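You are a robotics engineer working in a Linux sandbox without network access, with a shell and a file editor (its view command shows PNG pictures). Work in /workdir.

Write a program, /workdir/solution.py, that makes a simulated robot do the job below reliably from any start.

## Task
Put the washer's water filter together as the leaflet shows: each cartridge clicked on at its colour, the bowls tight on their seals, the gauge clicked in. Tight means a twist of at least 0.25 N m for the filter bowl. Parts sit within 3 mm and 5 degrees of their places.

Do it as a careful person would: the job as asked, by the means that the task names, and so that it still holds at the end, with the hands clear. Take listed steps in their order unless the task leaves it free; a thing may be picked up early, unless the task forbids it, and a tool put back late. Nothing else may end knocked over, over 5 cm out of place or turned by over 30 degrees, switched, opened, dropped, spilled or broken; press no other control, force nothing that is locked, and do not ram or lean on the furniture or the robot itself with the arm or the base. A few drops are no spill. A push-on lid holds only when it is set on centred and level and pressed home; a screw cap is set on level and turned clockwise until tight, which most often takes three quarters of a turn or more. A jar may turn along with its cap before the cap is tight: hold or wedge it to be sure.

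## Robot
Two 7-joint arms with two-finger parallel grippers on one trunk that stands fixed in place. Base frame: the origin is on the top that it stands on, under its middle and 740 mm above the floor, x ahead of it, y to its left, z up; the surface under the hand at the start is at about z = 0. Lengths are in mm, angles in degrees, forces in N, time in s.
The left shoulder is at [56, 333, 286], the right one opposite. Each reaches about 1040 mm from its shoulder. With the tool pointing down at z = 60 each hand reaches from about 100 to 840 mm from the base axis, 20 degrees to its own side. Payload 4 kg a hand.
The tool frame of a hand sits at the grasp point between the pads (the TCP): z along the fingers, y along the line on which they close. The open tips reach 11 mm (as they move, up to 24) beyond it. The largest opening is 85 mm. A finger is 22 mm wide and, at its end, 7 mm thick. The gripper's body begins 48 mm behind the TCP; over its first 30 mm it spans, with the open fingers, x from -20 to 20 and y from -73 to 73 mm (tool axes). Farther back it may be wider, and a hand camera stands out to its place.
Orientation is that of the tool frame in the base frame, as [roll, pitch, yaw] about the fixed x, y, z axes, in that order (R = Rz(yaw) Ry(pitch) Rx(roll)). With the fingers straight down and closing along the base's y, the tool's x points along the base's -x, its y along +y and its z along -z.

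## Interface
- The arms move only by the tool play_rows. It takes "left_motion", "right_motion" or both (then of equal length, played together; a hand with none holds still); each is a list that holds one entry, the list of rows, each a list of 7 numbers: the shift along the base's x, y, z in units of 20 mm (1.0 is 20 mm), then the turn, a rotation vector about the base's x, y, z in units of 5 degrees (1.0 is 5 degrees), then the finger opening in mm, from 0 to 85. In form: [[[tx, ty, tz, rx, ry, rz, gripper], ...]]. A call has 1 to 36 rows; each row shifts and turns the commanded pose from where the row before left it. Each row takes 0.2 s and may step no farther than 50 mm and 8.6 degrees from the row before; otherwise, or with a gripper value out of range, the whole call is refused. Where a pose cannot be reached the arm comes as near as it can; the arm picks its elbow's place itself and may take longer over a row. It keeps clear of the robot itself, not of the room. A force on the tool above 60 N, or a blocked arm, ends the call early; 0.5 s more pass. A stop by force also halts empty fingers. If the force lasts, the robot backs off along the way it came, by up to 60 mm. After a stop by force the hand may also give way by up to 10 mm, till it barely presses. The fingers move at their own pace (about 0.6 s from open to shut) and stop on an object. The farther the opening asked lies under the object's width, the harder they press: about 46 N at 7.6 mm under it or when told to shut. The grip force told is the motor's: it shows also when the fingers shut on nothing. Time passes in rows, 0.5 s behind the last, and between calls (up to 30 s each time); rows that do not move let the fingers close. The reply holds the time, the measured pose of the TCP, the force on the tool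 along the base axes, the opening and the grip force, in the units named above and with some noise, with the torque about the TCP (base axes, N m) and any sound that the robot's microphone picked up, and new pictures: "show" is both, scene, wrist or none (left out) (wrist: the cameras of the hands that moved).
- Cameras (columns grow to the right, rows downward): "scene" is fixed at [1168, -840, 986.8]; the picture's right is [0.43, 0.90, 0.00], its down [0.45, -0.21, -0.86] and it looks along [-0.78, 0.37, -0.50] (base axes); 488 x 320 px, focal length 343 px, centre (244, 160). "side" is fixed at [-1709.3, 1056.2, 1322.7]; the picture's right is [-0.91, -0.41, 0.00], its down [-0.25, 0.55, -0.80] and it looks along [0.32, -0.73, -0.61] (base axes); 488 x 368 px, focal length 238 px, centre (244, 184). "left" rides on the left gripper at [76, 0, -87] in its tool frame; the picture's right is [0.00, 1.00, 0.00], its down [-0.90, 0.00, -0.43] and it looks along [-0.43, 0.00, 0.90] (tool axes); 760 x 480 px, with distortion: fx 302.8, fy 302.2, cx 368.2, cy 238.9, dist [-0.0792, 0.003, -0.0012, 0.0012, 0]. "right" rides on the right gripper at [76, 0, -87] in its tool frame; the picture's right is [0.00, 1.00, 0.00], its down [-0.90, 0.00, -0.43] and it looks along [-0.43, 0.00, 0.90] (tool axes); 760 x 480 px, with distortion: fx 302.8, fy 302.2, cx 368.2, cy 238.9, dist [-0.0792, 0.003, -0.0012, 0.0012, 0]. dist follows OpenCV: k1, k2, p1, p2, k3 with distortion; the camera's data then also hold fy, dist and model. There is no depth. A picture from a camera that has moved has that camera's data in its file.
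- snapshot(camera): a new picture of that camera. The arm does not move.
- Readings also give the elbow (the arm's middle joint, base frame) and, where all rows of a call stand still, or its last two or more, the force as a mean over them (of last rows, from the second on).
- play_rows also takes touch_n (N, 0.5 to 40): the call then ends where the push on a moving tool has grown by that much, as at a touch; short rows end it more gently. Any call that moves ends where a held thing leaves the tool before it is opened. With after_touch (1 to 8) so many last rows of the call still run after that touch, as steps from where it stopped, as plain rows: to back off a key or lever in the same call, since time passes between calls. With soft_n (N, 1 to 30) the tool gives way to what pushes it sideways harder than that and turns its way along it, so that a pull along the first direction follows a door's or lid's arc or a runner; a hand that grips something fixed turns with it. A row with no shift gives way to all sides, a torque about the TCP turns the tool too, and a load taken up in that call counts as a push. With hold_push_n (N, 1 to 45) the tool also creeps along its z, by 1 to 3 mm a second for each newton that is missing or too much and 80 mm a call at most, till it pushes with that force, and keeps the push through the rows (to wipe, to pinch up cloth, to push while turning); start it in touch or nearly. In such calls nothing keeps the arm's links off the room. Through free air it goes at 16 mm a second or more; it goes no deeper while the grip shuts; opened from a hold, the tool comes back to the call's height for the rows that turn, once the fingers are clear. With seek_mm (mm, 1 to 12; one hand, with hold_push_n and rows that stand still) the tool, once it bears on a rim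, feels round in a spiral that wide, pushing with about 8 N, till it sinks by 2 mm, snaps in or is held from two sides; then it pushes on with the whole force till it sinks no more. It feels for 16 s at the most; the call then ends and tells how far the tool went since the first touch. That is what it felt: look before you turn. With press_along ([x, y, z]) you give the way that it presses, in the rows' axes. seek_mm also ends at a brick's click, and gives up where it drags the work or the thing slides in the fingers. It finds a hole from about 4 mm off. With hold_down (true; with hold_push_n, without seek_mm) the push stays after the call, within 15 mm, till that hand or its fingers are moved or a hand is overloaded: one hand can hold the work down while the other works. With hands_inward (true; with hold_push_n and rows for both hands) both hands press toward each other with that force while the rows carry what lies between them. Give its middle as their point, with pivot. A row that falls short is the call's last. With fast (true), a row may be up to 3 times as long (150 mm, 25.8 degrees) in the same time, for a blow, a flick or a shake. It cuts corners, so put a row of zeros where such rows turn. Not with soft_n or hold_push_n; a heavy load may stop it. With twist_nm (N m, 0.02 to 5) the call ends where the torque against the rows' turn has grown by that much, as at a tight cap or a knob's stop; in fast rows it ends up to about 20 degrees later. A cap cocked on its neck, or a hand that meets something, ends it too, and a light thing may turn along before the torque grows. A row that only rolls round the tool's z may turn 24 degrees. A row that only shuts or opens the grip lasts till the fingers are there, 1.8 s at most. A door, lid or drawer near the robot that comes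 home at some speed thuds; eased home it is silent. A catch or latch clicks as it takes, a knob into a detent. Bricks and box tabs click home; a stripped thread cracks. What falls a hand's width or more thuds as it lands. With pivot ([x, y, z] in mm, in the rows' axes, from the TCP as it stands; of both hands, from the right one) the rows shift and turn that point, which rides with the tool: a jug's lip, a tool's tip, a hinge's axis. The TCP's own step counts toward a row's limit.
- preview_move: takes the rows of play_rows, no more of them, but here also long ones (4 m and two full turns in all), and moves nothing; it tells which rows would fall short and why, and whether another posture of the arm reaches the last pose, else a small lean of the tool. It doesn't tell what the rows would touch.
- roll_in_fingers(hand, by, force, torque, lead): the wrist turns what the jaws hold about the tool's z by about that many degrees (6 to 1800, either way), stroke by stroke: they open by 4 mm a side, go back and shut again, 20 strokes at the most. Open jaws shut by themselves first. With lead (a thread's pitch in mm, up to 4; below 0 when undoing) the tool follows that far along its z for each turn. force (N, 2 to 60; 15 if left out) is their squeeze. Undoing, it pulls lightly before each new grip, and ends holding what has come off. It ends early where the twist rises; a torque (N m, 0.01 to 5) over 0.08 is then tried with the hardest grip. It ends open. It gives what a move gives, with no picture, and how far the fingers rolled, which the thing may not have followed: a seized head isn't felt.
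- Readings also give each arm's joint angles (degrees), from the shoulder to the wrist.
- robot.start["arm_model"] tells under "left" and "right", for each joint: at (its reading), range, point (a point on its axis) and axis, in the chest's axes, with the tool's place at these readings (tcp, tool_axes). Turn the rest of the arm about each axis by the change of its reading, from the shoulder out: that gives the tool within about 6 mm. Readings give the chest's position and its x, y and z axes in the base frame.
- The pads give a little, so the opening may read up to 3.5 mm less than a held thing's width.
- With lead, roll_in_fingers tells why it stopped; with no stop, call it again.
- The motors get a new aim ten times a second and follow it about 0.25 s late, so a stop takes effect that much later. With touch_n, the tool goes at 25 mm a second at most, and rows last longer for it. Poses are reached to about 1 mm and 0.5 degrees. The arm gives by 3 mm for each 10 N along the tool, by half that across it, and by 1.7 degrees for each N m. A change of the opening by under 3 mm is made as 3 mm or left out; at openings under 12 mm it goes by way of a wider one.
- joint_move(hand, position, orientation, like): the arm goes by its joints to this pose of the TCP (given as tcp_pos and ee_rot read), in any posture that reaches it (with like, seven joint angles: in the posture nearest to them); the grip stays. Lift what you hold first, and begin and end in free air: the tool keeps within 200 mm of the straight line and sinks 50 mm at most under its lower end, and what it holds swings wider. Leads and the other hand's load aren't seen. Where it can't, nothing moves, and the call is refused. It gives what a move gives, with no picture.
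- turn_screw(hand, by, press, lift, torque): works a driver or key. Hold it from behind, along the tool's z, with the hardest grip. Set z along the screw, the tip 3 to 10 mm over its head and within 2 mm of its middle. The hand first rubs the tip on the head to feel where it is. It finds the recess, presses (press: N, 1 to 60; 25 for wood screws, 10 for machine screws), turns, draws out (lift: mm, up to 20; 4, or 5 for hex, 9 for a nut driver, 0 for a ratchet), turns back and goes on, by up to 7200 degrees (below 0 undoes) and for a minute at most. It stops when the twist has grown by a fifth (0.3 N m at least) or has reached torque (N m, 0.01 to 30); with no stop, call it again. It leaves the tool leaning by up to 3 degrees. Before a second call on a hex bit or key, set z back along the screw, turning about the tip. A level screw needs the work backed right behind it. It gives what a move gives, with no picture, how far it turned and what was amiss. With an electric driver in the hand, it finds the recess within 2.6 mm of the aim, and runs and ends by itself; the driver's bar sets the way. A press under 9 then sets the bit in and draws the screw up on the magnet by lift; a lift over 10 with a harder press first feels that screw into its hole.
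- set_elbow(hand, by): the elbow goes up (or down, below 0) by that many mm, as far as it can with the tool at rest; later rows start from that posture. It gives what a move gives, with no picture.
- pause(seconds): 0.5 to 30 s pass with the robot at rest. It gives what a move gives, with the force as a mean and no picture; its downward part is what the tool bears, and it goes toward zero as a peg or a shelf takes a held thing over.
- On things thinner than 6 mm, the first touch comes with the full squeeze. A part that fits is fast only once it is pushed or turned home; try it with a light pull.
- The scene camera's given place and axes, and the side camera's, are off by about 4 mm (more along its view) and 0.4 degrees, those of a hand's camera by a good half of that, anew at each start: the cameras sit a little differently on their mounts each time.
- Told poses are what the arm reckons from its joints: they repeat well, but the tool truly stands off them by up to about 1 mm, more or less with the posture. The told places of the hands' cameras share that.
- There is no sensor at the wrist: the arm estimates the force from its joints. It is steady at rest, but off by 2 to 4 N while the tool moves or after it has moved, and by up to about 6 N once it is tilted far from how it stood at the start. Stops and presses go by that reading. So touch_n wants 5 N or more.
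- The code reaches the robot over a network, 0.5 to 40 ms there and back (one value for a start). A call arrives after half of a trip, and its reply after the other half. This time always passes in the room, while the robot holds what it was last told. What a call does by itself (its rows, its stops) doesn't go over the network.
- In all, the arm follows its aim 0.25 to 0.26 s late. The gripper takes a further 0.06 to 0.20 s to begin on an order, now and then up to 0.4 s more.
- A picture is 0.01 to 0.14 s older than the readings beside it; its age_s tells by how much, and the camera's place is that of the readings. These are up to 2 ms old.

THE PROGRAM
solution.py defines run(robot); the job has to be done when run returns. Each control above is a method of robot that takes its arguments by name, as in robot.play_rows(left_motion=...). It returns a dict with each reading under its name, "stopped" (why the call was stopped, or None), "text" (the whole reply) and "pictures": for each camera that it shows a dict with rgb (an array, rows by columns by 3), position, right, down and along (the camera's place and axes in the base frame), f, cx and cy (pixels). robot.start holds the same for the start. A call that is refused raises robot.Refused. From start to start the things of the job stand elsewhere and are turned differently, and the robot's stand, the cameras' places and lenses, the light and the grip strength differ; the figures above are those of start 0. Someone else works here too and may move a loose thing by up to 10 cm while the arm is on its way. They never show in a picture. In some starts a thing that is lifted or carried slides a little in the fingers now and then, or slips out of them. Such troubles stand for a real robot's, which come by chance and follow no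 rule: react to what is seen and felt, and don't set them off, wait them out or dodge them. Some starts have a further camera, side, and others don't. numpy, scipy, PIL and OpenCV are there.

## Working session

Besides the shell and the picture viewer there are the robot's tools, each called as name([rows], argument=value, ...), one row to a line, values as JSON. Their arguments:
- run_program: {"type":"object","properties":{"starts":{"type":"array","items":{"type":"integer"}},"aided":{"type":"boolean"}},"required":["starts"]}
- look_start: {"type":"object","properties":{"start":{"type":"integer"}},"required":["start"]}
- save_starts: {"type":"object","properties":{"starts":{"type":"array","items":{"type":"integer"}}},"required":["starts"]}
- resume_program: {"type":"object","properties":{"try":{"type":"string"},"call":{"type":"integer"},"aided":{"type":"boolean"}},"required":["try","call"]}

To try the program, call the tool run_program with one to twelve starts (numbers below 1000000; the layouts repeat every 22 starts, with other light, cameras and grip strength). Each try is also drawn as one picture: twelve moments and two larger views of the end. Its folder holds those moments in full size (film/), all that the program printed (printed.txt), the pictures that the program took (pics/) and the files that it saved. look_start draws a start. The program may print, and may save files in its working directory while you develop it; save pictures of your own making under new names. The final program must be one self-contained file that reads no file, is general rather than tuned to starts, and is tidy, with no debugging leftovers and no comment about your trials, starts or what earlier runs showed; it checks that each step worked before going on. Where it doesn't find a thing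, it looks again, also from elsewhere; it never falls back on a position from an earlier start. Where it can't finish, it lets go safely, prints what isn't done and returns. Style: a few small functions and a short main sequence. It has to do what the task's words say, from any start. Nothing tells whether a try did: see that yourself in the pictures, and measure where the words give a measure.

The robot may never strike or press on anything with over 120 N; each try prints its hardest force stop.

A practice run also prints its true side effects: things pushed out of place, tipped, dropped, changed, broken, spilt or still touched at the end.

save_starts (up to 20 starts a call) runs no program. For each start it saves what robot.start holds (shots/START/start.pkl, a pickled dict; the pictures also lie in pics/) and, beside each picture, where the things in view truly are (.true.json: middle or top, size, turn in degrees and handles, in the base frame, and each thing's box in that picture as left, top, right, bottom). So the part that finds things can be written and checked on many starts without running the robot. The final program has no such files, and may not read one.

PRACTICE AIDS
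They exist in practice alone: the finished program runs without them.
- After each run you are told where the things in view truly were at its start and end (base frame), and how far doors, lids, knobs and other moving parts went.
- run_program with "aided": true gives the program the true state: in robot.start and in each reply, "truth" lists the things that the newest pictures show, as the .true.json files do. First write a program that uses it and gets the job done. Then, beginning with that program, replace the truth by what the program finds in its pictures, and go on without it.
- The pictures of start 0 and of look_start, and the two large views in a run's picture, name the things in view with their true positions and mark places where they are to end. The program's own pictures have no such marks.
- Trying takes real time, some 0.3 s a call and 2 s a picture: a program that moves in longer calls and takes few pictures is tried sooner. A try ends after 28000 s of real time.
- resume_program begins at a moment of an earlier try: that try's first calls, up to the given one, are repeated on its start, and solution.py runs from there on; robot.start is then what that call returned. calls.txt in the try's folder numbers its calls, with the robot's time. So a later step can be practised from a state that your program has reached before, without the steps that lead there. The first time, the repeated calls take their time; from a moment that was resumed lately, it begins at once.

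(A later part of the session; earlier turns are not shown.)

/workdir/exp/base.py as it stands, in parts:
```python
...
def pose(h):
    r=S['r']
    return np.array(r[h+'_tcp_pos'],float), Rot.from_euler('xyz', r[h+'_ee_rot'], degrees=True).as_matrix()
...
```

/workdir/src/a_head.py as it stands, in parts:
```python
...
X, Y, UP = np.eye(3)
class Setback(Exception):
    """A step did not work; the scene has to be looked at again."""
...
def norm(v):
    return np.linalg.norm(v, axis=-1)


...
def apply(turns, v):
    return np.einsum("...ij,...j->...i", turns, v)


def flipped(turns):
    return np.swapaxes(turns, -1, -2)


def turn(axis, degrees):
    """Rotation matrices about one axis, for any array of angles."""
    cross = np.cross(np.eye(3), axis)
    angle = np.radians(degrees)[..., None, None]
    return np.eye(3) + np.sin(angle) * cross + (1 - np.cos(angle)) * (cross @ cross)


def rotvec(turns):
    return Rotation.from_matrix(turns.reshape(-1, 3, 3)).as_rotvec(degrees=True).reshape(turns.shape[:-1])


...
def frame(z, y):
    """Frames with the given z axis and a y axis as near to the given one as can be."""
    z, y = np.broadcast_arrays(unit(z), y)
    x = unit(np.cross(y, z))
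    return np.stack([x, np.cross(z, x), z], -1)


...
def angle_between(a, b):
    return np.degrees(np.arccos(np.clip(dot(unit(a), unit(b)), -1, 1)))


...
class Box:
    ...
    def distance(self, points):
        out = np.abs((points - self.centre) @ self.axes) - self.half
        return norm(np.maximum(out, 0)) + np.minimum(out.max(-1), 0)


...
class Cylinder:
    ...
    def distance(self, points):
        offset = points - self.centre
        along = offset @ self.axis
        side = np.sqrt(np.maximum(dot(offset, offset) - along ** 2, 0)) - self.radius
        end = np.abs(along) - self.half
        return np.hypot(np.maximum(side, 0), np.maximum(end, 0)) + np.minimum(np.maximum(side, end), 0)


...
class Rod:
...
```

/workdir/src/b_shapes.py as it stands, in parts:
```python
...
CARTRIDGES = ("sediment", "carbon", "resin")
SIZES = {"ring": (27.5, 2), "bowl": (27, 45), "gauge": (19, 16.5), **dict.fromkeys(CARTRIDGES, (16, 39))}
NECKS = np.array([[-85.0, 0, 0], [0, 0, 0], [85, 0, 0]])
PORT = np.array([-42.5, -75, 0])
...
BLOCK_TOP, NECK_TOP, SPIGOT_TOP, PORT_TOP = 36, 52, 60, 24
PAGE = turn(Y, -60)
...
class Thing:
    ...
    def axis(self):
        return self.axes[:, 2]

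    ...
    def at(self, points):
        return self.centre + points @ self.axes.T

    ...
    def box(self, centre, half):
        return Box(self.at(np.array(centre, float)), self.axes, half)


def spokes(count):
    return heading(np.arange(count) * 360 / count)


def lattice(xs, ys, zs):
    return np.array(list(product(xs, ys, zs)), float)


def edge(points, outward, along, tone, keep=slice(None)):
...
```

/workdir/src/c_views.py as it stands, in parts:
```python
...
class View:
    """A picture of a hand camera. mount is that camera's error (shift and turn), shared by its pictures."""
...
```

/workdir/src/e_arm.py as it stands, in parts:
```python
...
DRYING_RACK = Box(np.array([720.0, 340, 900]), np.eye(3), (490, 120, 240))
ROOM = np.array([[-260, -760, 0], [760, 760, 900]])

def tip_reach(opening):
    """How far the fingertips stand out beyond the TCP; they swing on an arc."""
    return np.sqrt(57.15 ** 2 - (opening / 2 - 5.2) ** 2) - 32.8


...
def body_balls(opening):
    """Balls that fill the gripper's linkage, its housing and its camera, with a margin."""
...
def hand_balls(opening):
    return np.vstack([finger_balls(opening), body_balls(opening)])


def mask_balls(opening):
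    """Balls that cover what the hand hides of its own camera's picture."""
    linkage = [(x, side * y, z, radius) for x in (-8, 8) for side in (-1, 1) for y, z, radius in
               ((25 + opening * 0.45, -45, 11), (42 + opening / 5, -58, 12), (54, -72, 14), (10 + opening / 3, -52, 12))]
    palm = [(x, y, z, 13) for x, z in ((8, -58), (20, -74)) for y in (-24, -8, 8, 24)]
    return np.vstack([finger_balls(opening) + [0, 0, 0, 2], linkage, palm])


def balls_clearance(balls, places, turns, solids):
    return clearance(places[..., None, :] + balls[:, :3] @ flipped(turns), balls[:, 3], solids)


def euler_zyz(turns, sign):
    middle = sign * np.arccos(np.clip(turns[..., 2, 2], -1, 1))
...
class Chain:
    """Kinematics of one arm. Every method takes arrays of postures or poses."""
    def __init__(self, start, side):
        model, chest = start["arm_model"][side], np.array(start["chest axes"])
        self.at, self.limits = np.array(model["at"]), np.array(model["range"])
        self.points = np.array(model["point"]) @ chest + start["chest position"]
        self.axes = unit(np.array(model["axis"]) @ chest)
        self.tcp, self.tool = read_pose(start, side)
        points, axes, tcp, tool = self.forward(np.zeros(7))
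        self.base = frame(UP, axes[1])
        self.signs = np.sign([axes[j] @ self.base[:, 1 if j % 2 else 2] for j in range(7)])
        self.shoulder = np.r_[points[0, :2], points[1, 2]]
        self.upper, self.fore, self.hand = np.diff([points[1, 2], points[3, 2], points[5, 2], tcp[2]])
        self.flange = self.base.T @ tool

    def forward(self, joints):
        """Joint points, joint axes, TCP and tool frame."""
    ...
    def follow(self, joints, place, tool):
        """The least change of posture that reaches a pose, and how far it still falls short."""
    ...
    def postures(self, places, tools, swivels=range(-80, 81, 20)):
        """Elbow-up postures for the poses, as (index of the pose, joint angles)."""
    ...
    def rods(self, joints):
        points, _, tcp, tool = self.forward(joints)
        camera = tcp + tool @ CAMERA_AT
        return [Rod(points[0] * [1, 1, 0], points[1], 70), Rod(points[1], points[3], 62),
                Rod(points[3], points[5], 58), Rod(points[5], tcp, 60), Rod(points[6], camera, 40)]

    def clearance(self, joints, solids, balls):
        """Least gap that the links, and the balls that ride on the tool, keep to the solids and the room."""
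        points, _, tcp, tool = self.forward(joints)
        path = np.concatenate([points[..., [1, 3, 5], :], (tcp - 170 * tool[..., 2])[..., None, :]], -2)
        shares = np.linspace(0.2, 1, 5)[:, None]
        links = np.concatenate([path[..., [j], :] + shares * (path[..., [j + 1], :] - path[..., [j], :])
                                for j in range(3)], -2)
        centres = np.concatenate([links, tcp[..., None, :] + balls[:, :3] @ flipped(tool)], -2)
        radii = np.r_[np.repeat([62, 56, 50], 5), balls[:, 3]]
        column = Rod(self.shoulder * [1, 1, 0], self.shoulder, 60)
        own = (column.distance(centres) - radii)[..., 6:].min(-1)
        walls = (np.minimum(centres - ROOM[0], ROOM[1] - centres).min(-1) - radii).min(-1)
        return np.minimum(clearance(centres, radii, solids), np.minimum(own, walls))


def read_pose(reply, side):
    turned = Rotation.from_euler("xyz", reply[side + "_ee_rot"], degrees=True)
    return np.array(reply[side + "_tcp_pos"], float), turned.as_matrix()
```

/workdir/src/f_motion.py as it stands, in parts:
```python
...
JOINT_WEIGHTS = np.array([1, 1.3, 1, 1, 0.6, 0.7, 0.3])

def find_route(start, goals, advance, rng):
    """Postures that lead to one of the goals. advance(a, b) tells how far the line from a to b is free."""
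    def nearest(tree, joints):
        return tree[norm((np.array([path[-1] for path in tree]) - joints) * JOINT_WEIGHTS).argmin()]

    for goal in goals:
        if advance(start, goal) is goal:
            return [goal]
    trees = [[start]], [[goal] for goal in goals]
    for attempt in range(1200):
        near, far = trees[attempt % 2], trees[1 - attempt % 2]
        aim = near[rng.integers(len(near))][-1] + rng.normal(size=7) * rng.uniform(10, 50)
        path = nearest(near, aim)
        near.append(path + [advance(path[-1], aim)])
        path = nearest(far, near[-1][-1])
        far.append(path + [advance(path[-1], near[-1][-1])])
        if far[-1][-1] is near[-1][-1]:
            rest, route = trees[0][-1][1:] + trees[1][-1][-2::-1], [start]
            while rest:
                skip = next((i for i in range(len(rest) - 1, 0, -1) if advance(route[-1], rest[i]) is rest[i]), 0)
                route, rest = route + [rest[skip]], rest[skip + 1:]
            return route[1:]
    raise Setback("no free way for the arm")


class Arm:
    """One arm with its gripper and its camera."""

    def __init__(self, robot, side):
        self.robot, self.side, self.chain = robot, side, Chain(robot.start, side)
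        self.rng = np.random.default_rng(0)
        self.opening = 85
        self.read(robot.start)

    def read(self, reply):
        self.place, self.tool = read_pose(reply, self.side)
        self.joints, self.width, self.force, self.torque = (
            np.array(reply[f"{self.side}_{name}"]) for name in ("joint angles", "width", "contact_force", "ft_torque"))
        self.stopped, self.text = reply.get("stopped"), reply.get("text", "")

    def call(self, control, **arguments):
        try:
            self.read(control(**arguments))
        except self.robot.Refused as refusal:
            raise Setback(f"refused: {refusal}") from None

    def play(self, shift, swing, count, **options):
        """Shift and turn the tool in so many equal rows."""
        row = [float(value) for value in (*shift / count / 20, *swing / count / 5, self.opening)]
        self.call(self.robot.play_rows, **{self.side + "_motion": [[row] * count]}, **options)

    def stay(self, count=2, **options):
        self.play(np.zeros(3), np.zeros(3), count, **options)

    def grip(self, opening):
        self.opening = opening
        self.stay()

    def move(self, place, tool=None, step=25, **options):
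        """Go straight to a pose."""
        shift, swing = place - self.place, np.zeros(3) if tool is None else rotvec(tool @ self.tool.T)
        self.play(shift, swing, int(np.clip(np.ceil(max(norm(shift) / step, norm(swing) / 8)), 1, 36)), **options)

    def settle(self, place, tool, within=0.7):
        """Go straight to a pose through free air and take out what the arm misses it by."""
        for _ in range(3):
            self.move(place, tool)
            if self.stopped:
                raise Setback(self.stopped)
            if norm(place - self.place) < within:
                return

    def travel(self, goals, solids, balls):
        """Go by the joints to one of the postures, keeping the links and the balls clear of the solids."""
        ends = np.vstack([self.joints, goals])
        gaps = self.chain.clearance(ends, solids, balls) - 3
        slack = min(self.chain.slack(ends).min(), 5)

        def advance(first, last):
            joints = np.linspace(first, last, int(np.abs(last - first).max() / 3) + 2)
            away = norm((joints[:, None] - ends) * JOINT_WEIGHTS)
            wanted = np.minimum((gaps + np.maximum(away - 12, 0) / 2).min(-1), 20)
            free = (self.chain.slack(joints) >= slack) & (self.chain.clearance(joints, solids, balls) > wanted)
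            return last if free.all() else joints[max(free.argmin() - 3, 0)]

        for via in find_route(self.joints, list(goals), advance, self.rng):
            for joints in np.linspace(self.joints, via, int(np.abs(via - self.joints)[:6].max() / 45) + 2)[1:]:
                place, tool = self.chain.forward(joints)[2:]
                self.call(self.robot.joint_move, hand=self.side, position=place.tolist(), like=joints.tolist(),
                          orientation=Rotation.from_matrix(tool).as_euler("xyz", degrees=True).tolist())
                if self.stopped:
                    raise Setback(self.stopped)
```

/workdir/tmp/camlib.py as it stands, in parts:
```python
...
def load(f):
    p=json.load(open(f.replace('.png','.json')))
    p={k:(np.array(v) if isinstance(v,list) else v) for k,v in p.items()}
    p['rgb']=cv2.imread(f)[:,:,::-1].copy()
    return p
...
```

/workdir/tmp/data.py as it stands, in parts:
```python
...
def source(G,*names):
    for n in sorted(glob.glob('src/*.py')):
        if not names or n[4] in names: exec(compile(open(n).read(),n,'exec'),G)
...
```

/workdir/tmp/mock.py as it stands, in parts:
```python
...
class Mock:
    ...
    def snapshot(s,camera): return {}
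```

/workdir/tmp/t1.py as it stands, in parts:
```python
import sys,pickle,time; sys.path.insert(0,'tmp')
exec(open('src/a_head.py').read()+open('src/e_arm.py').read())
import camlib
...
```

```bash
cd /workdir && cut -c1-400 runs/010_start25/printed.txt | head -40; cat exp/base.py | head -70
```

```text
go [ 300 -100  300] right t 162.7 p [300.5, -100.8, 299.2] [-180.0, 0.4, -45.4] F [-0.7, 0.6, -0.5] T [-0.24, -0.06, 0.1] w 84.7 0.1 q [58.3, 4.2, 16.6, 103.8, -1.7, 72.2, -86.6] stop None []
go [ 450 -350  330] right t 165.2 p [450.4, -350.1, 330.1] [179.7, 0.2, -90.0] F [1.3, -0.2, -0.5] T [-0.03, 0.28, 0.06] w 84.7 0.0 q [29.2, 12.9, 41.4, 90.3, -8.7, 80.3, -77.0] stop None []
go [ 500 -450  330] right t 168.1 p [499.3, -450.1, 329.4] [-179.9, -0.3, 179.9] F [0.3, -0.6, -1.2] T [-0.06, 0.11, 0.03] w 84.7 0.0 q [21.3, 27.1, 59.8, 78.8, -22.9, 87.2, -143.3] stop None []
go [380 200 300] left t 171.8 p [380.1, 200.0, 299.6] [-179.9, -0.3, 60.1] F [0.9, 1.3, -0.3] T [-0.17, 0.16, 0.08] w 85.3 0.1 q [-118.9, -10.1, -130.1, 100.2, -7.7, 73.5, -69.5] stop None []
go [ 300 -100  250] left t 175.6 p [300.5, -100.6, 250.5] [179.9, 0.3, -60.2] F [1.1, 1.7, 1.0] T [-0.33, 0.31, 0.13] w 85.3 0.1 q [-102.9, -30.5, -148.4, 79.7, -16.0, 74.6, 15.5] stop None []
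go [ 196 -313  200] left t 177.3 p [235.7, -231.7, 219.3] [179.9, 0.2, -60.2] F [1.7, 2.0, 0.1] T [-0.45, 0.21, 0.0] w 60.5 0.0 q [-95.3, -45.0, -147.3, 59.8, -22.8, 81.1, 3.7] stop None ['left hand out of reach, approached as far as the arm can: row 5 (row 5: the arm would meet the other arm; short by 23.0 mm and 0.0 degrees)']
go [ 196 -313  100] left t 178.0 p [235.9, -231.6, 218.3] [179.9, 0.2, -60.1] F [-0.1, 0.7, -0.6] T [-0.28, -0.07, -0.06] w 60.5 0.0 q [-95.3, -45.1, -147.3, 59.9, -22.9, 81.0, 3.7] stop None ['left hand out of reach, approached as far as the arm can: row 1 (row 1: the arm would meet the other arm; short by 29.0 mm and 0.0 degrees)']
go [ 196 -313   41] left t 178.8 p [235.9, -231.5, 218.3] [179.9, 0.2, -60.1] F [0.0, 0.7, -0.6] T [-0.3, -0.06, -0.08] w 60.5 0.2 q [-95.3, -45.1, -147.3, 59.9, -22.9, 81.0, 3.7] stop None ['left hand out of reach, approached as far as the arm can: row 1 (row 1: the arm would meet the other arm; short by 10.0 mm and 0.0 degrees)']
stay left t 181.0 p [235.9, -231.5, 218.3] [179.9, 0.2, -60.1] F [-0.1, 0.7, -0.6] T [-0.3, -0.05, -0.08] w 0.0 31.9 q [-95.3, -45.0, -147.3, 59.9, -22.9, 81.0, 3.7] stop None []
go [ 235.9 -231.5  348.3] left t 181.9 p [235.6, -231.7, 238.9] [179.9, 0.2, -60.1] F [2.0, 3.1, -0.7] T [-0.47, 0.31, -0.04] w 0.0 32.5 q [-95.5, -44.4, -146.7, 57.3, -22.8, 84.1, 3.3] stop None ['left hand out of reach, approached as far as the arm can: row 2 (row 2: the arm would meet the other arm; short by 8.0 mm and 0.0 degrees)']
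TRUTH [('pressure gauge', [196.0, -313.0, 17.0], 0, 78.0)]
go [218.2 -60.5 170. ] left t 183.7 p [217.6, -60.2, 169.9] [-180.0, -0.5, -102.1] F [1.1, 1.6, -0.4] T [-0.28, 0.12, 0.05] w 0.0 32.3 q [-93.5, -26.3, -149.2, 103.2, -16.7, 54.6, 53.6] stop None []
go [219.7 -60.5  70. ] left t 186.6 p [220.2, -60.4, 69.3] [-180.0, -0.4, -101.9] F [0.8, 3.5, -0.6] T [-0.75, 0.05, -0.13] w 0.0 32.4 q [-97.9, -36.4, -154.2, 109.4, -24.4, 39.4, 60.4] stop None []
TRUTH [('pressure gauge', [196.0, -313.0, 17.0], 0, 78.0)]
stay left t 205.0 p [220.5, -61.6, 47.8] [179.8, 0.0, -101.8] F [-0.8, 6.1, 8.6] T [-0.35, 0.28, -0.24] w 0.0 32.2 q [-98.5, -39.2, -155.0, 109.7, -26.6, 37.1, 62.1] stop None ['the left tool went since the first touch: [0.4, -0.7, 0.0]']
TRUTH [('pressure gauge', [196.0, -313.0, 17.0], 0, 78.0)]
stay left t 207.1 p [220.5, -61.6, 47.8] [179.9, -0.1, -101.8] F [-5.3, 14.9, 44.4] T [-0.03, 0.28, -0.24] w 0.0 33.8 q [-98.3, -39.2, -154.7, 109.7, -26.9, 37.1, 62.3] stop None []
TRUTH [('pressure gauge', [196.0, -313.0, 17.0], 0, 78.0)]
stay left t 209.2 p [220.5, -61.6, 47.9] [179.9, 0.0, -101.7] F [0.2, 1.3, 0.8] T [-0.2, 0.03, 0.05] w 59.8 0.0 q [-98.1, -39.2, -154.4, 109.6, -27.0, 37.2, 62.3] stop None []
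go [220.5 -61.6 167.9] left t 210.5 p [221.1, -63.0, 148.7] [179.9, -0.1, -101.7] F [0.9, 1.1, -1.5] T [-0.37, 0.21, -0.17] w 59.8 0.1 q [-93.4, -29.2, -148.2, 103.7, -19.1, 52.5, 55.5] stop None []
TRUTH [('pressure gauge', [196.0, -313.0, 17.0], 0, 78.0)]
stay left t 211.7 p [221.2, -63.0, 148.2] [179.9, 0.0, -101.7] F [0.5, 0.9, -1.1] T [-0.33, 0.13, -0.21] w 59.8 0.1 q [-93.4, -29.3, -148.2, 103.6, -19.1, 52.5, 55.5] stop None []
import numpy as np, pickle
from scipy.spatial.transform import Rotation as Rot
np.set_printoptions(precision=2,suppress=True,linewidth=200)
DOWN = np.diag([-1.0, 1.0, -1.0])
def rz(a): return Rot.from_euler('z', a, degrees=True).as_matrix()
def ry(a): return Rot.from_euler('y', a, degrees=True).as_matrix()
def rx(a): return Rot.from_euler('x', a, degrees=True).as_matrix()
S={}
def pose(h):
    r=S['r']
    return np.array(r[h+'_tcp_pos'],float), Rot.from_euler('xyz', r[h+'_ee_rot'], degrees=True).as_matrix()
def log(tag,h,r):
    S['r']=r
    extra=[l for l in r['text'].split('\n') if not l.startswith(('left_','right_','chest','time_s','truth')) and 'joints allow' not in l]
    print(tag,h,'t',r['time_s'],'p',r[h+'_tcp_pos'],r[h+'_ee_rot'],'F',r[h+'_contact_force'],'T',r[h+'_ft_torque'],'w',r[h+'_width'],r[h+'_gripper_force'],'q',r[h+'_joint angles'],'stop',r['stopped'],extra)
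    return r
def go(h,p=None,R=None,w=None,step=35,d=None,still=0,tag='go',**k):
    p0,R0=pose(h)
    if w is None: w=S.get(h+'w',85)
    S[h+'w']=w
    if p is None: p=p0+(0 if d is None else np.array(d))
    if R is None: R=R0
    d=np.array(p)-p0; v=Rot.from_matrix(R@R0.T).as_rotvec(degrees=True)
    n=int(max(1,np.ceil(np.linalg.norm(d)/step),np.ceil(np.linalg.norm(v)/8)))
    row=[float(x) for x in list(d/n/20)+list(v/n/5)+[w]]
    return log(tag+' '+str(np.round(p,1)),h,S['robot'].play_rows(**{h+'_motion':[[row]*n+[[0]*6+[w]]*still]},**k))
def stay(h,n=3,w=None,tag='stay',**k):
    if w is None: w=S.get(h+'w',85)
    S[h+'w']=w
    return log(tag,h,S['robot'].play_rows(**{h+'_motion':[[[0]*6+[w]]*n]},**k))
def snap(h):
    r=S['robot'].snapshot(camera=h); return r
def begin(robot):
    S['robot']=robot; S['r']=robot.start
```

```bash
cd /workdir && cat > tmp/t8.py <<'E'
import sys; sys.path.insert(0,'tmp')
from data import *
G=globals(); source(G,*'abcde')
s=pickle.load(open('shots/3/start.pkl','rb')); C=Chain(s,'right')
q=np.array([78.4,23.4,12.3,114.8,-7.7,42.7,-111.2]); p,t=C.forward(q)[2:]
for a in range(20,201,20): q,e=C.follow(q,p,turn(UP,a)@t)
print(q,e,'real [36.3,32.0,-46.6,113.8,31.6,47.5,49.3]')
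q=np.array([-93.5,-26.3,-149.2,103.2,-16.7,54.6,53.6]); C=Chain(s,'left'); p,t=C.forward(q)[2:]
print(C.follow(q,p-100*UP,t),'real [-97.9,-36.4,-154.2,109.4,-24.4,39.4,60.4]', C.upper,C.fore,C.hand)
print([k for k in s if k not in('pictures',)])
E
python3 tmp/t8.py; grep -h -o "stop [a-z][^\[]*" runs/*/printed.txt | sed 's/[0-9.]\+/N/g' | sort | uniq -c | sort -rn | head; grep -h -o "\['the [^]]*\]" runs/*/printed.txt | head -8; grep -h "heard" runs/*/printed.txt | cut -c1-20,200-420 | head -5
```

```text
[ 40.6  29.3 -40.3 113.7  26.5  46.1  54.1] 2.981663367915239e-10 real [36.3,32.0,-46.6,113.8,31.6,47.5,49.3]
(array([ -97.7,  -36.1, -154.3,  109.8,  -24.6,   39.1,   60.5]), np.float64(2.447670713083931e-08)) real [-97.9,-36.4,-154.2,109.4,-24.4,39.4,60.4] 420.74505638395755 314.4252132853792 309.2000632354591
['stopped', 'text', 'time_s', 'left_tcp_pos', 'left_ee_rot', 'left_contact_force', 'left_ft_torque', 'left_width', 'left_gripper_force', 'left_joint angles', 'left_elbow', 'right_tcp_pos', 'right_ee_rot', 'right_contact_force', 'right_ft_torque', 'right_width', 'right_gripper_force', 'right_joint angles', 'right_elbow', 'chest position', 'chest axes', 'arm_model']
      6 stop stopped in row N (right hand): the force on the tool changed by as much as was asked; the commanded pose now lies on the row's line, as far along as the tool got 
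      2 stop stopped in row N (right hand): the force on the tool passed its limit at N N (the readings are from after the stop); the commanded pose is now the measured one 
      2 stop stopped in row N (right hand): it sank and bears again, or is held from two sides; the commanded pose is now the measured one 
      1 stop stopped in row N (right hand): the torque grew by the amount asked; the commanded pose is now the measured one 
      1 stop stopped in row N (right hand): the held thing left the tool; the commanded pose is now the measured one 
['the right tool went since the first touch: [-0.4, -1.0, -9.3]
['the right tool went since the first touch: [-1.7, 0.3, 0.0]
['the left tool went since the first touch: [0.4, -0.7, 0.0]
stay right t 51.0 p 
```

```bash
cd /workdir && python3 - <<'E'
p='src/e_arm.py'; s=open(p).read()
a=s.index('    def clearance(self, joints'); b=s.index('def read_pose')
s=s[:a]+'''    def balls(self, joints, on_tool):
        """Centres and radii of balls that fill the links, followed by those that ride on the tool."""
        points, _, tcp, tool = self.forward(joints)
        path = np.concatenate([points[..., [1, 3, 5], :], (tcp - 170 * tool[..., 2])[..., None, :]], -2)
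        shares = np.linspace(0.2, 1, 5)[:, None]
        links = [path[..., [j], :] + shares * (path[..., [j + 1], :] - path[..., [j], :]) for j in range(3)]
        centres = np.concatenate(links + [tcp[..., None, :] + on_tool[:, :3] @ flipped(tool)], -2)
        return centres, np.r_[np.repeat([62, 56, 50], 5), on_tool[:, 3]]

    def freedom(self, centres, radii):
        """Least gap that these balls keep to the arm's own column and upper arm, and to the bounds of the room."""
        own = (self.column.distance(centres) - radii)[..., 6:].min(-1)
        upper = (norm(centres[..., 13:, None, :] - centres[..., None, :4, :]).min(-1) - radii[13:] - 50).min(-1)
        walls = (np.minimum(centres - ROOM[0], ROOM[1] - centres).min(-1) - radii).min(-1)
        return np.minimum(np.minimum(own, upper), walls)

    def clearance(self, joints, solids, on_tool):
        centres, radii = self.balls(joints, on_tool)
        return np.minimum(clearance(centres, radii, solids), self.freedom(centres, radii))


'''+s[b:]
s=s.replace('''        self.flange = self.base.T @ tool
''','''        self.flange = self.base.T @ tool
        self.column = Rod(self.shoulder * [1, 1, 0], self.shoulder, 56)
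''')
s=s.replace('''def balls_clearance(balls, places, turns, solids):
    return clearance(places[..., None, :] + balls[:, :3] @ flipped(turns), balls[:, 3], solids)


''','')
s=s.replace("[Rod(points[0] * [1, 1, 0], points[1], 70), Rod(points[1], points[3], 62),","[self.column, Rod(points[1], points[3], 62),")
s=s.replace("ROOM = np.array([[-260, -760, 0], [760, 760, 900]])","ROOM = np.array([[-260, -780, -100], [760, 780, 900]])")
open(p,'w').write(s)

p='src/b_shapes.py'; s=open(p).read()
s=s.replace('''        return Box(self.at(np.array(centre, float)), self.axes, half)
''','''        return Box(self.at(np.array(centre, float)), self.axes, half)

    def solid(self, give=0):
        return Cylinder(self.centre, self.axis, *np.subtract(SIZES[self.kind], give))

    def balls(self):
        radius, half = SIZES[self.kind]
        if self.kind == "ring":
            return np.c_[self.at(25 * spokes(12)), np.full(12, 6)]
        return np.c_[self.at(np.linspace(-1, 1, 4)[:, None] * (half - radius / 2) * UP), np.full(4, radius + 3)]
''')
s+='''

def head_solids(head):
    necks = [Cylinder(head.at(neck), UP, radius, top) for neck in NECKS for radius, top in ((22.7, NECK_TOP), (6, SPIGOT_TOP))]
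    return necks + [head.box((0, -8, 0), (120, 41, BLOCK_TOP)), head.box((0, -29.5, 0), (135, 70, 4)),
                    head.box((0, 0, 0), (138, 11, 30)), head.box(PORT, (11, 11, PORT_TOP))]


def leaflet_solids(leaflet):
    page = Box(leaflet.at(PAGE @ [150, 0, -20]), leaflet.axes @ PAGE, (155, 216, 20))
    return [page, leaflet.box((142, 0, 70), (57, 216, 70))]


def span(low, high):
    return Box(np.add(low, high) / 2, np.eye(3), np.subtract(high, low) / 2)


def ironing_solids(table_side):
    """The ironing board and its iron, which stand just beyond the table's left side."""
    return [span((-800, table_side + 8, -100), (370, 1100, 140)), span((40, table_side + 55, 0), (245, 1100, 295))]
'''
open(p,'w').write(s)

p='src/f_motion.py'; s=open(p).read()
a=s.index('class Arm:')
s=s[:a]+'''class Arm:
    """One arm with its gripper and its camera. held is the part in the fingers, in the tool's frame."""

    def __init__(self, robot, side):
        self.robot, self.side, self.chain = robot, side, Chain(robot.start, side)
        self.mount, self.opening, self.held, self.parked = np.zeros(6), 85, None, False
        self.read(robot.start)

    def read(self, reply):
        self.place, self.tool = read_pose(reply, self.side)
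        self.joints, self.width, self.force, self.torque = (
            np.array(reply[f"{self.side}_{name}"]) for name in ("joint angles", "width", "contact_force", "ft_torque"))
        self.stopped, self.text = reply.get("stopped"), reply.get("text", "")

    def call(self, control, **arguments):
        try:
            self.read(control(**arguments))
        except self.robot.Refused as refusal:
            raise Setback(f"refused: {refusal}") from None
        if self.held and (self.width < 2 or "left the tool" in (self.stopped or "")):
            kind, self.held = self.held.kind, None
            raise Setback(f"the {kind} slipped out of the fingers")

    @property
    def part(self):
        """The held part in the base frame."""
        return replace(self.held, centre=self.place + self.tool @ self.held.centre, axes=self.tool @ self.held.axes)

    def hold(self, part):
        self.held = replace(part, centre=(part.centre - self.place) @ self.tool, axes=self.tool.T @ part.axes)

    def balls(self):
        return np.vstack([hand_balls(self.width)] + ([self.held.balls()] if self.held else []))

    def view(self):
        picture, balls = self.robot.snapshot(camera=self.side)["pictures"][self.side], mask_balls(self.width)
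        return View(picture, self.mount, np.c_[self.place + balls[:, :3] @ self.tool.T, balls[:, 3]])

    def play(self, shift, swing, count, **options):
        """Shift and turn the tool in so many equal rows."""
        row = [float(value) for value in (*shift / count / 20, *swing / count / 5, self.opening)]
        self.call(self.robot.play_rows, **{self.side + "_motion": [[row] * count]}, **options)

    def stay(self, count=2, **options):
        self.play(np.zeros(3), np.zeros(3), count, **options)

    def grip(self, opening):
        self.opening = opening
        self.stay()

    def let_go(self, opening):
        self.held = None
        self.grip(min(opening, 85))

    def move(self, place, tool=None, step=25, **options):
        """Go straight to a pose."""
        shift, swing = place - self.place, np.zeros(3) if tool is None else rotvec(tool @ self.tool.T)
        self.play(shift, swing, int(np.clip(np.ceil(max(norm(shift) / step, norm(swing) / 8)), 1, 36)), **options)

    def settle(self, place, tool=None, within=0.7):
        """Go straight to a pose through free air and take out what the arm misses it by."""
        for _ in range(3):
            self.move(place, tool)
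            if self.stopped:
                raise Setback(self.stopped)
            if norm(place - self.place) < within:
                return
        if norm(place - self.place) > within + 3:
            raise Setback("the arm does not reach its aim")

    def lower(self, place, tool=None, touch=7):
        """Go down to a place till something is touched; gives how far above it the tool ends."""
        for _ in range(2):
            self.move(place, tool, step=5, touch_n=touch)
            if not self.stopped or self.place[2] - place[2] < 10:
                break
        return self.place[2] - place[2]

    def travel(self, goal, solids, rng):
        """Go by the joints to a posture, keeping clear of the solids."""
        balls = self.balls()
        for attempt in range(4):
            try:
                for joints in find_route(self.chain, self.joints, goal, solids, balls, rng):
                    for share in np.arange(np.abs(joints - self.joints)[:6].max() // (45 / (1 + attempt)) + 1, 0, -1):
                        self.swing_to(self.joints + (joints - self.joints) / share)
                return
            except Setback:
                if attempt == 3 or self.stopped or len(balls) != len(self.balls()):
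                    raise

    def swing_to(self, joints):
        place, tool = self.chain.forward(joints)[2:]
        self.call(self.robot.joint_move, hand=self.side, position=place.tolist(), like=joints.tolist(),
                  orientation=Rotation.from_matrix(tool).as_euler("xyz", degrees=True).tolist())
        if self.stopped or np.abs(self.joints - joints).max() > 30:
            raise Setback(self.stopped or "the arm took another posture")
'''
a=s.index('def find_route'); b=s.index('class Arm:')
s=s[:a]+'''def find_route(chain, start, goal, solids, balls, rng):
    """Postures with free straight lines between them that lead to the goal, by two random trees."""
    ends = np.array([start, goal])
    gaps, slack = chain.clearance(ends, solids, balls) - 3, min(chain.slack(ends).min(), 5)

    def advance(first, last):
        joints = np.linspace(first, last, int(np.abs(last - first).max() / 3) + 2)
        away = norm((joints[:, None] - ends) * JOINT_WEIGHTS)
        wanted = np.minimum((gaps + np.maximum(away - 12, 0) / 2).min(-1), 20)
        free = (chain.slack(joints) >= slack) & (chain.clearance(joints, solids, balls) > wanted)
        return last if free.all() else joints[max(free.argmin() - 3, 0)]

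    def grow(tree, aim):
        path = tree[norm((np.array([path[-1] for path in tree]) - aim) * JOINT_WEIGHTS).argmin()]
        tree.append(path + [advance(path[-1], aim)])
        return tree[-1][-1]

    if advance(start, goal) is goal:
        return [goal]
    trees = [[start]], [[goal]]
    for attempt in range(600):
        near, far = trees[attempt % 2], trees[1 - attempt % 2]
        reached = grow(near, near[rng.integers(len(near))][-1] + rng.normal(size=7) * rng.uniform(10, 50))
        if grow(far, reached) is reached:
            rest, route = trees[0][-1][1:] + trees[1][-1][-2::-1], [start]
            while rest:
                skip = next((i for i in range(len(rest) - 1, 0, -1) if advance(route[-1], rest[i]) is rest[i]), 0)
                route, rest = route + [rest[skip]], rest[skip + 1:]
            return route[1:]
    raise Setback("no free way for the arm")


'''+s[b:]
open(p,'w').write(s)
E
cat > src/g_plan.py <<'E'


# ---------------------------------------------------------------- choosing grasps and postures

DOWN = np.diag([-1.0, 1.0, -1.0])
SPINS = turn(UP, np.arange(0, 360, 15))
RISE = 110
WRIST_BALLS = body_balls(85)[12:]


@dataclass
class Grasps:
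    """Poses of the tool in a part's frame, how undesirable each is, and the opening with which it comes."""
    places: np.ndarray
    tools: np.ndarray
    costs: np.ndarray
    openings: np.ndarray

    def around(self, thing):
        """Every grasp at every spin about the thing's axis, in the base frame."""
        axes = frame(thing.axis, UP if abs(thing.axis[2]) < 0.9 else Y) @ SPINS
        return thing.centre + apply(axes, self.places[:, None]), axes @ self.tools[:, None]


@dataclass
class Way:
    """A pose of an arm's tool, and the posture from which the tool comes straight down to it."""
    cost: float
    arm: Arm
    place: np.ndarray
    tool: np.ndarray
    opening: float
    hover: np.ndarray


def grasps_of(kind):
    """Rings are taken by their wall and the other parts across their axis, leaning by some angle from it."""
    radius, half = SIZES[kind]
    if kind == "ring":
        rows = [(25.5 * X, tip_reach(6) - 2.3, -lean, frame(turn(Y, lean) @ -UP, side * X), lean, 16)
                for lean, side in product((0, 8, 15, 22, 30), (1, -1))]
        rows = [(point, depth, tool, -lean, opening) for point, depth, lean, tool, _, opening in rows]
    else:
        rows = []
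        for lean, side, height, depth, spare in product((0, 15, 30, 45, 55, 65, 80, 130), (1, -1),
                                                        [8.5] if kind == "gauge" else (8, 22), (0, 7, 14, 19), (14, 7)):
            cost = lean / 10 + 8 * (side < 0 and lean > 20) + (14 - spare) + depth / 2 * (kind != "gauge" or lean > 20)
            if depth < 15 or lean < 20:
                rows.append(((height if lean < 90 or kind == "gauge" else -height) * UP, depth,
                             frame(turn(Y, -lean) @ -UP, side * Y), cost, 2 * radius + spare))
        if kind in CARTRIDGES:
            rows += [(0 * UP, 3, frame(X, side * UP), 10, 85) for side in (1, -1)]
    points, depths, tools, costs, openings = map(np.array, zip(*rows))
    return Grasps(points - depths[:, None] * tools[:, :, 2], tools, costs, openings)


def held_grasp(arm, opening):
    tool = arm.held.axes.T
    return Grasps(-(tool @ arm.held.centre)[None], tool[None], np.zeros(1), np.array([opening]))


def lowest_point(places, tools, balls):
    return places[..., 2] + (tools[..., 2, :] @ balls[:, :3].T - balls[:, 3]).min(-1)


def crowding(places, tools, balls, solids, floor, rise):
    """How near the hand comes to the solids on its way down to the poses; infinite where it would meet one."""
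    costs = np.where(lowest_point(places, tools, balls) > floor, 0.0, np.inf)
    for lifts in ([0], [lift for lift in (0, 8, 17, 28, 42, 60, 85, 110) if lift <= rise]):
        free = np.isfinite(costs)
        centres = places[free][:, None] + balls[:, :3] @ flipped(tools[free])
        centres, costs[free] = np.float32(centres[:, None] + np.multiply.outer(lifts, UP)[:, None]), 0
        for solid in solids:
            near = solid.distance(centres[:, 0]).min(-1) < rise + 70 if len(lifts) > 1 else slice(None)
            gaps = np.full(len(centres), 99.0)
            gaps[near] = (solid.distance(centres[near]) - balls[:, 3]).min((1, 2))
            costs[free] += np.where(gaps > 0, 40 * np.exp(-np.abs(gaps) / 5), np.inf)
    return costs


def strain(arm, joints, solids):
    """How near a posture is to the joints' limits, and its links to the solids."""
    centres, radii = arm.chain.balls(joints, WRIST_BALLS)
    slack, gap = arm.chain.slack(joints), np.minimum(arm.chain.freedom(centres, radii),
                                                     clearance(centres[..., :15, :], radii[:15], solids))
    return np.where((slack > 4) & (gap > 0), 25 * np.exp(-np.abs(slack) / 8) + 30 * np.exp(-np.abs(gap) / 15), np.inf)


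def cheapest_of_each(groups, costs, count):
    order = np.lexsort((costs, groups))
    rank = np.arange(len(order)) - np.searchsorted(groups[order], groups[order])
    return order[(rank < count) & np.isfinite(costs[order])]


def find_ways(arms, places, tools, openings, solids, floor=2, rise=RISE):
    """For each arm and each row of poses, the cheapest way to one pose of that row."""
    costs = np.zeros(places.shape[:2])
    for opening in set(openings):
        rows = np.equal(openings, opening)
        costs[rows] = crowding(places[rows], tools[rows], hand_balls(opening), solids, floor, rise)
    rows = np.nonzero(np.isfinite(costs))[0]
    places, tools, costs, ways = *(values[np.isfinite(costs)] for values in (places, tools, costs)), {}
    for arm in arms:
        others = [solid for solid in solids if solid is not arm.chain.column]
        index, joints = arm.chain.postures(places, tools)
        total = costs[index] + angle_between(tools[index, :, 2], -UP) / 12 + norm((joints - arm.joints) * JOINT_WEIGHTS) / 25
        keep = cheapest_of_each(rows[index], total + 25 * np.exp(-arm.chain.slack(joints) / 8), 60)
        index, total, joints = index[keep], total[keep] + strain(arm, joints[keep], others), joints[keep]
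        keep = cheapest_of_each(rows[index], total, 8)
        index, (hover, miss) = index[keep], arm.chain.follow(joints[keep], places[index[keep]] + rise * UP, tools[index[keep]])
        total = np.where(miss < 1, total[keep] + strain(arm, hover, others) / 2, np.inf)
        for i in cheapest_of_each(rows[index], total, 1):
            row = rows[index[i]]
            ways[arm.side, row] = Way(total[i], arm, places[index[i]], tools[index[i]], openings[row], hover[i])
    return ways


def cheapest(ways, purpose):
    ways = list(ways)
    if not ways:
        raise Setback(f"no arm can {purpose}")
    return min(ways, key=lambda way: way.cost)
E
python3 - <<'E'
p='/workdir/src/g_plan.py'; s=open(p).read()
s=s.replace('''        rows = [(25.5 * X, tip_reach(6) - 2.3, -lean, frame(turn(Y, lean) @ -UP, side * X), lean, 16)
                for lean, side in product((0, 8, 15, 22, 30), (1, -1))]
        rows = [(point, depth, tool, -lean, opening) for point, depth, lean, tool, _, opening in rows]
''','''        rows = [(25.5 * X, tip_reach(6) - 2.3, frame(turn(Y, lean) @ -UP, side * X), lean, 16)
                for lean, side in product((0, 8, 15, 22, 30), (1, -1))]
''')
open(p,'w').write(s)
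E
python3 - <<'E'
import sys; sys.path.insert(0,'/workdir/tmp'); import os; os.chdir('/workdir')
from data import *
G=globals(); source(G)
g=grasps_of('ring'); print(g.places[4],g.tools[4].T)
g=grasps_of('resin'); print(len(g.costs)); i=np.flatnonzero(np.abs(g.tools[:,0,2]-.707)<.01)[0]; print(g.places[i],g.tools[i].T)
E
```

```text
[31.2  0.  21.3] [[-0.   1.   0. ]
 [ 1.   0.  -0.3]
 [-0.3  0.  -1. ]]
210
[0. 0. 8.] [[-0.7  0.  -0.7]
 [ 0.   1.   0. ]
 [ 0.7  0.  -0.7]]
```

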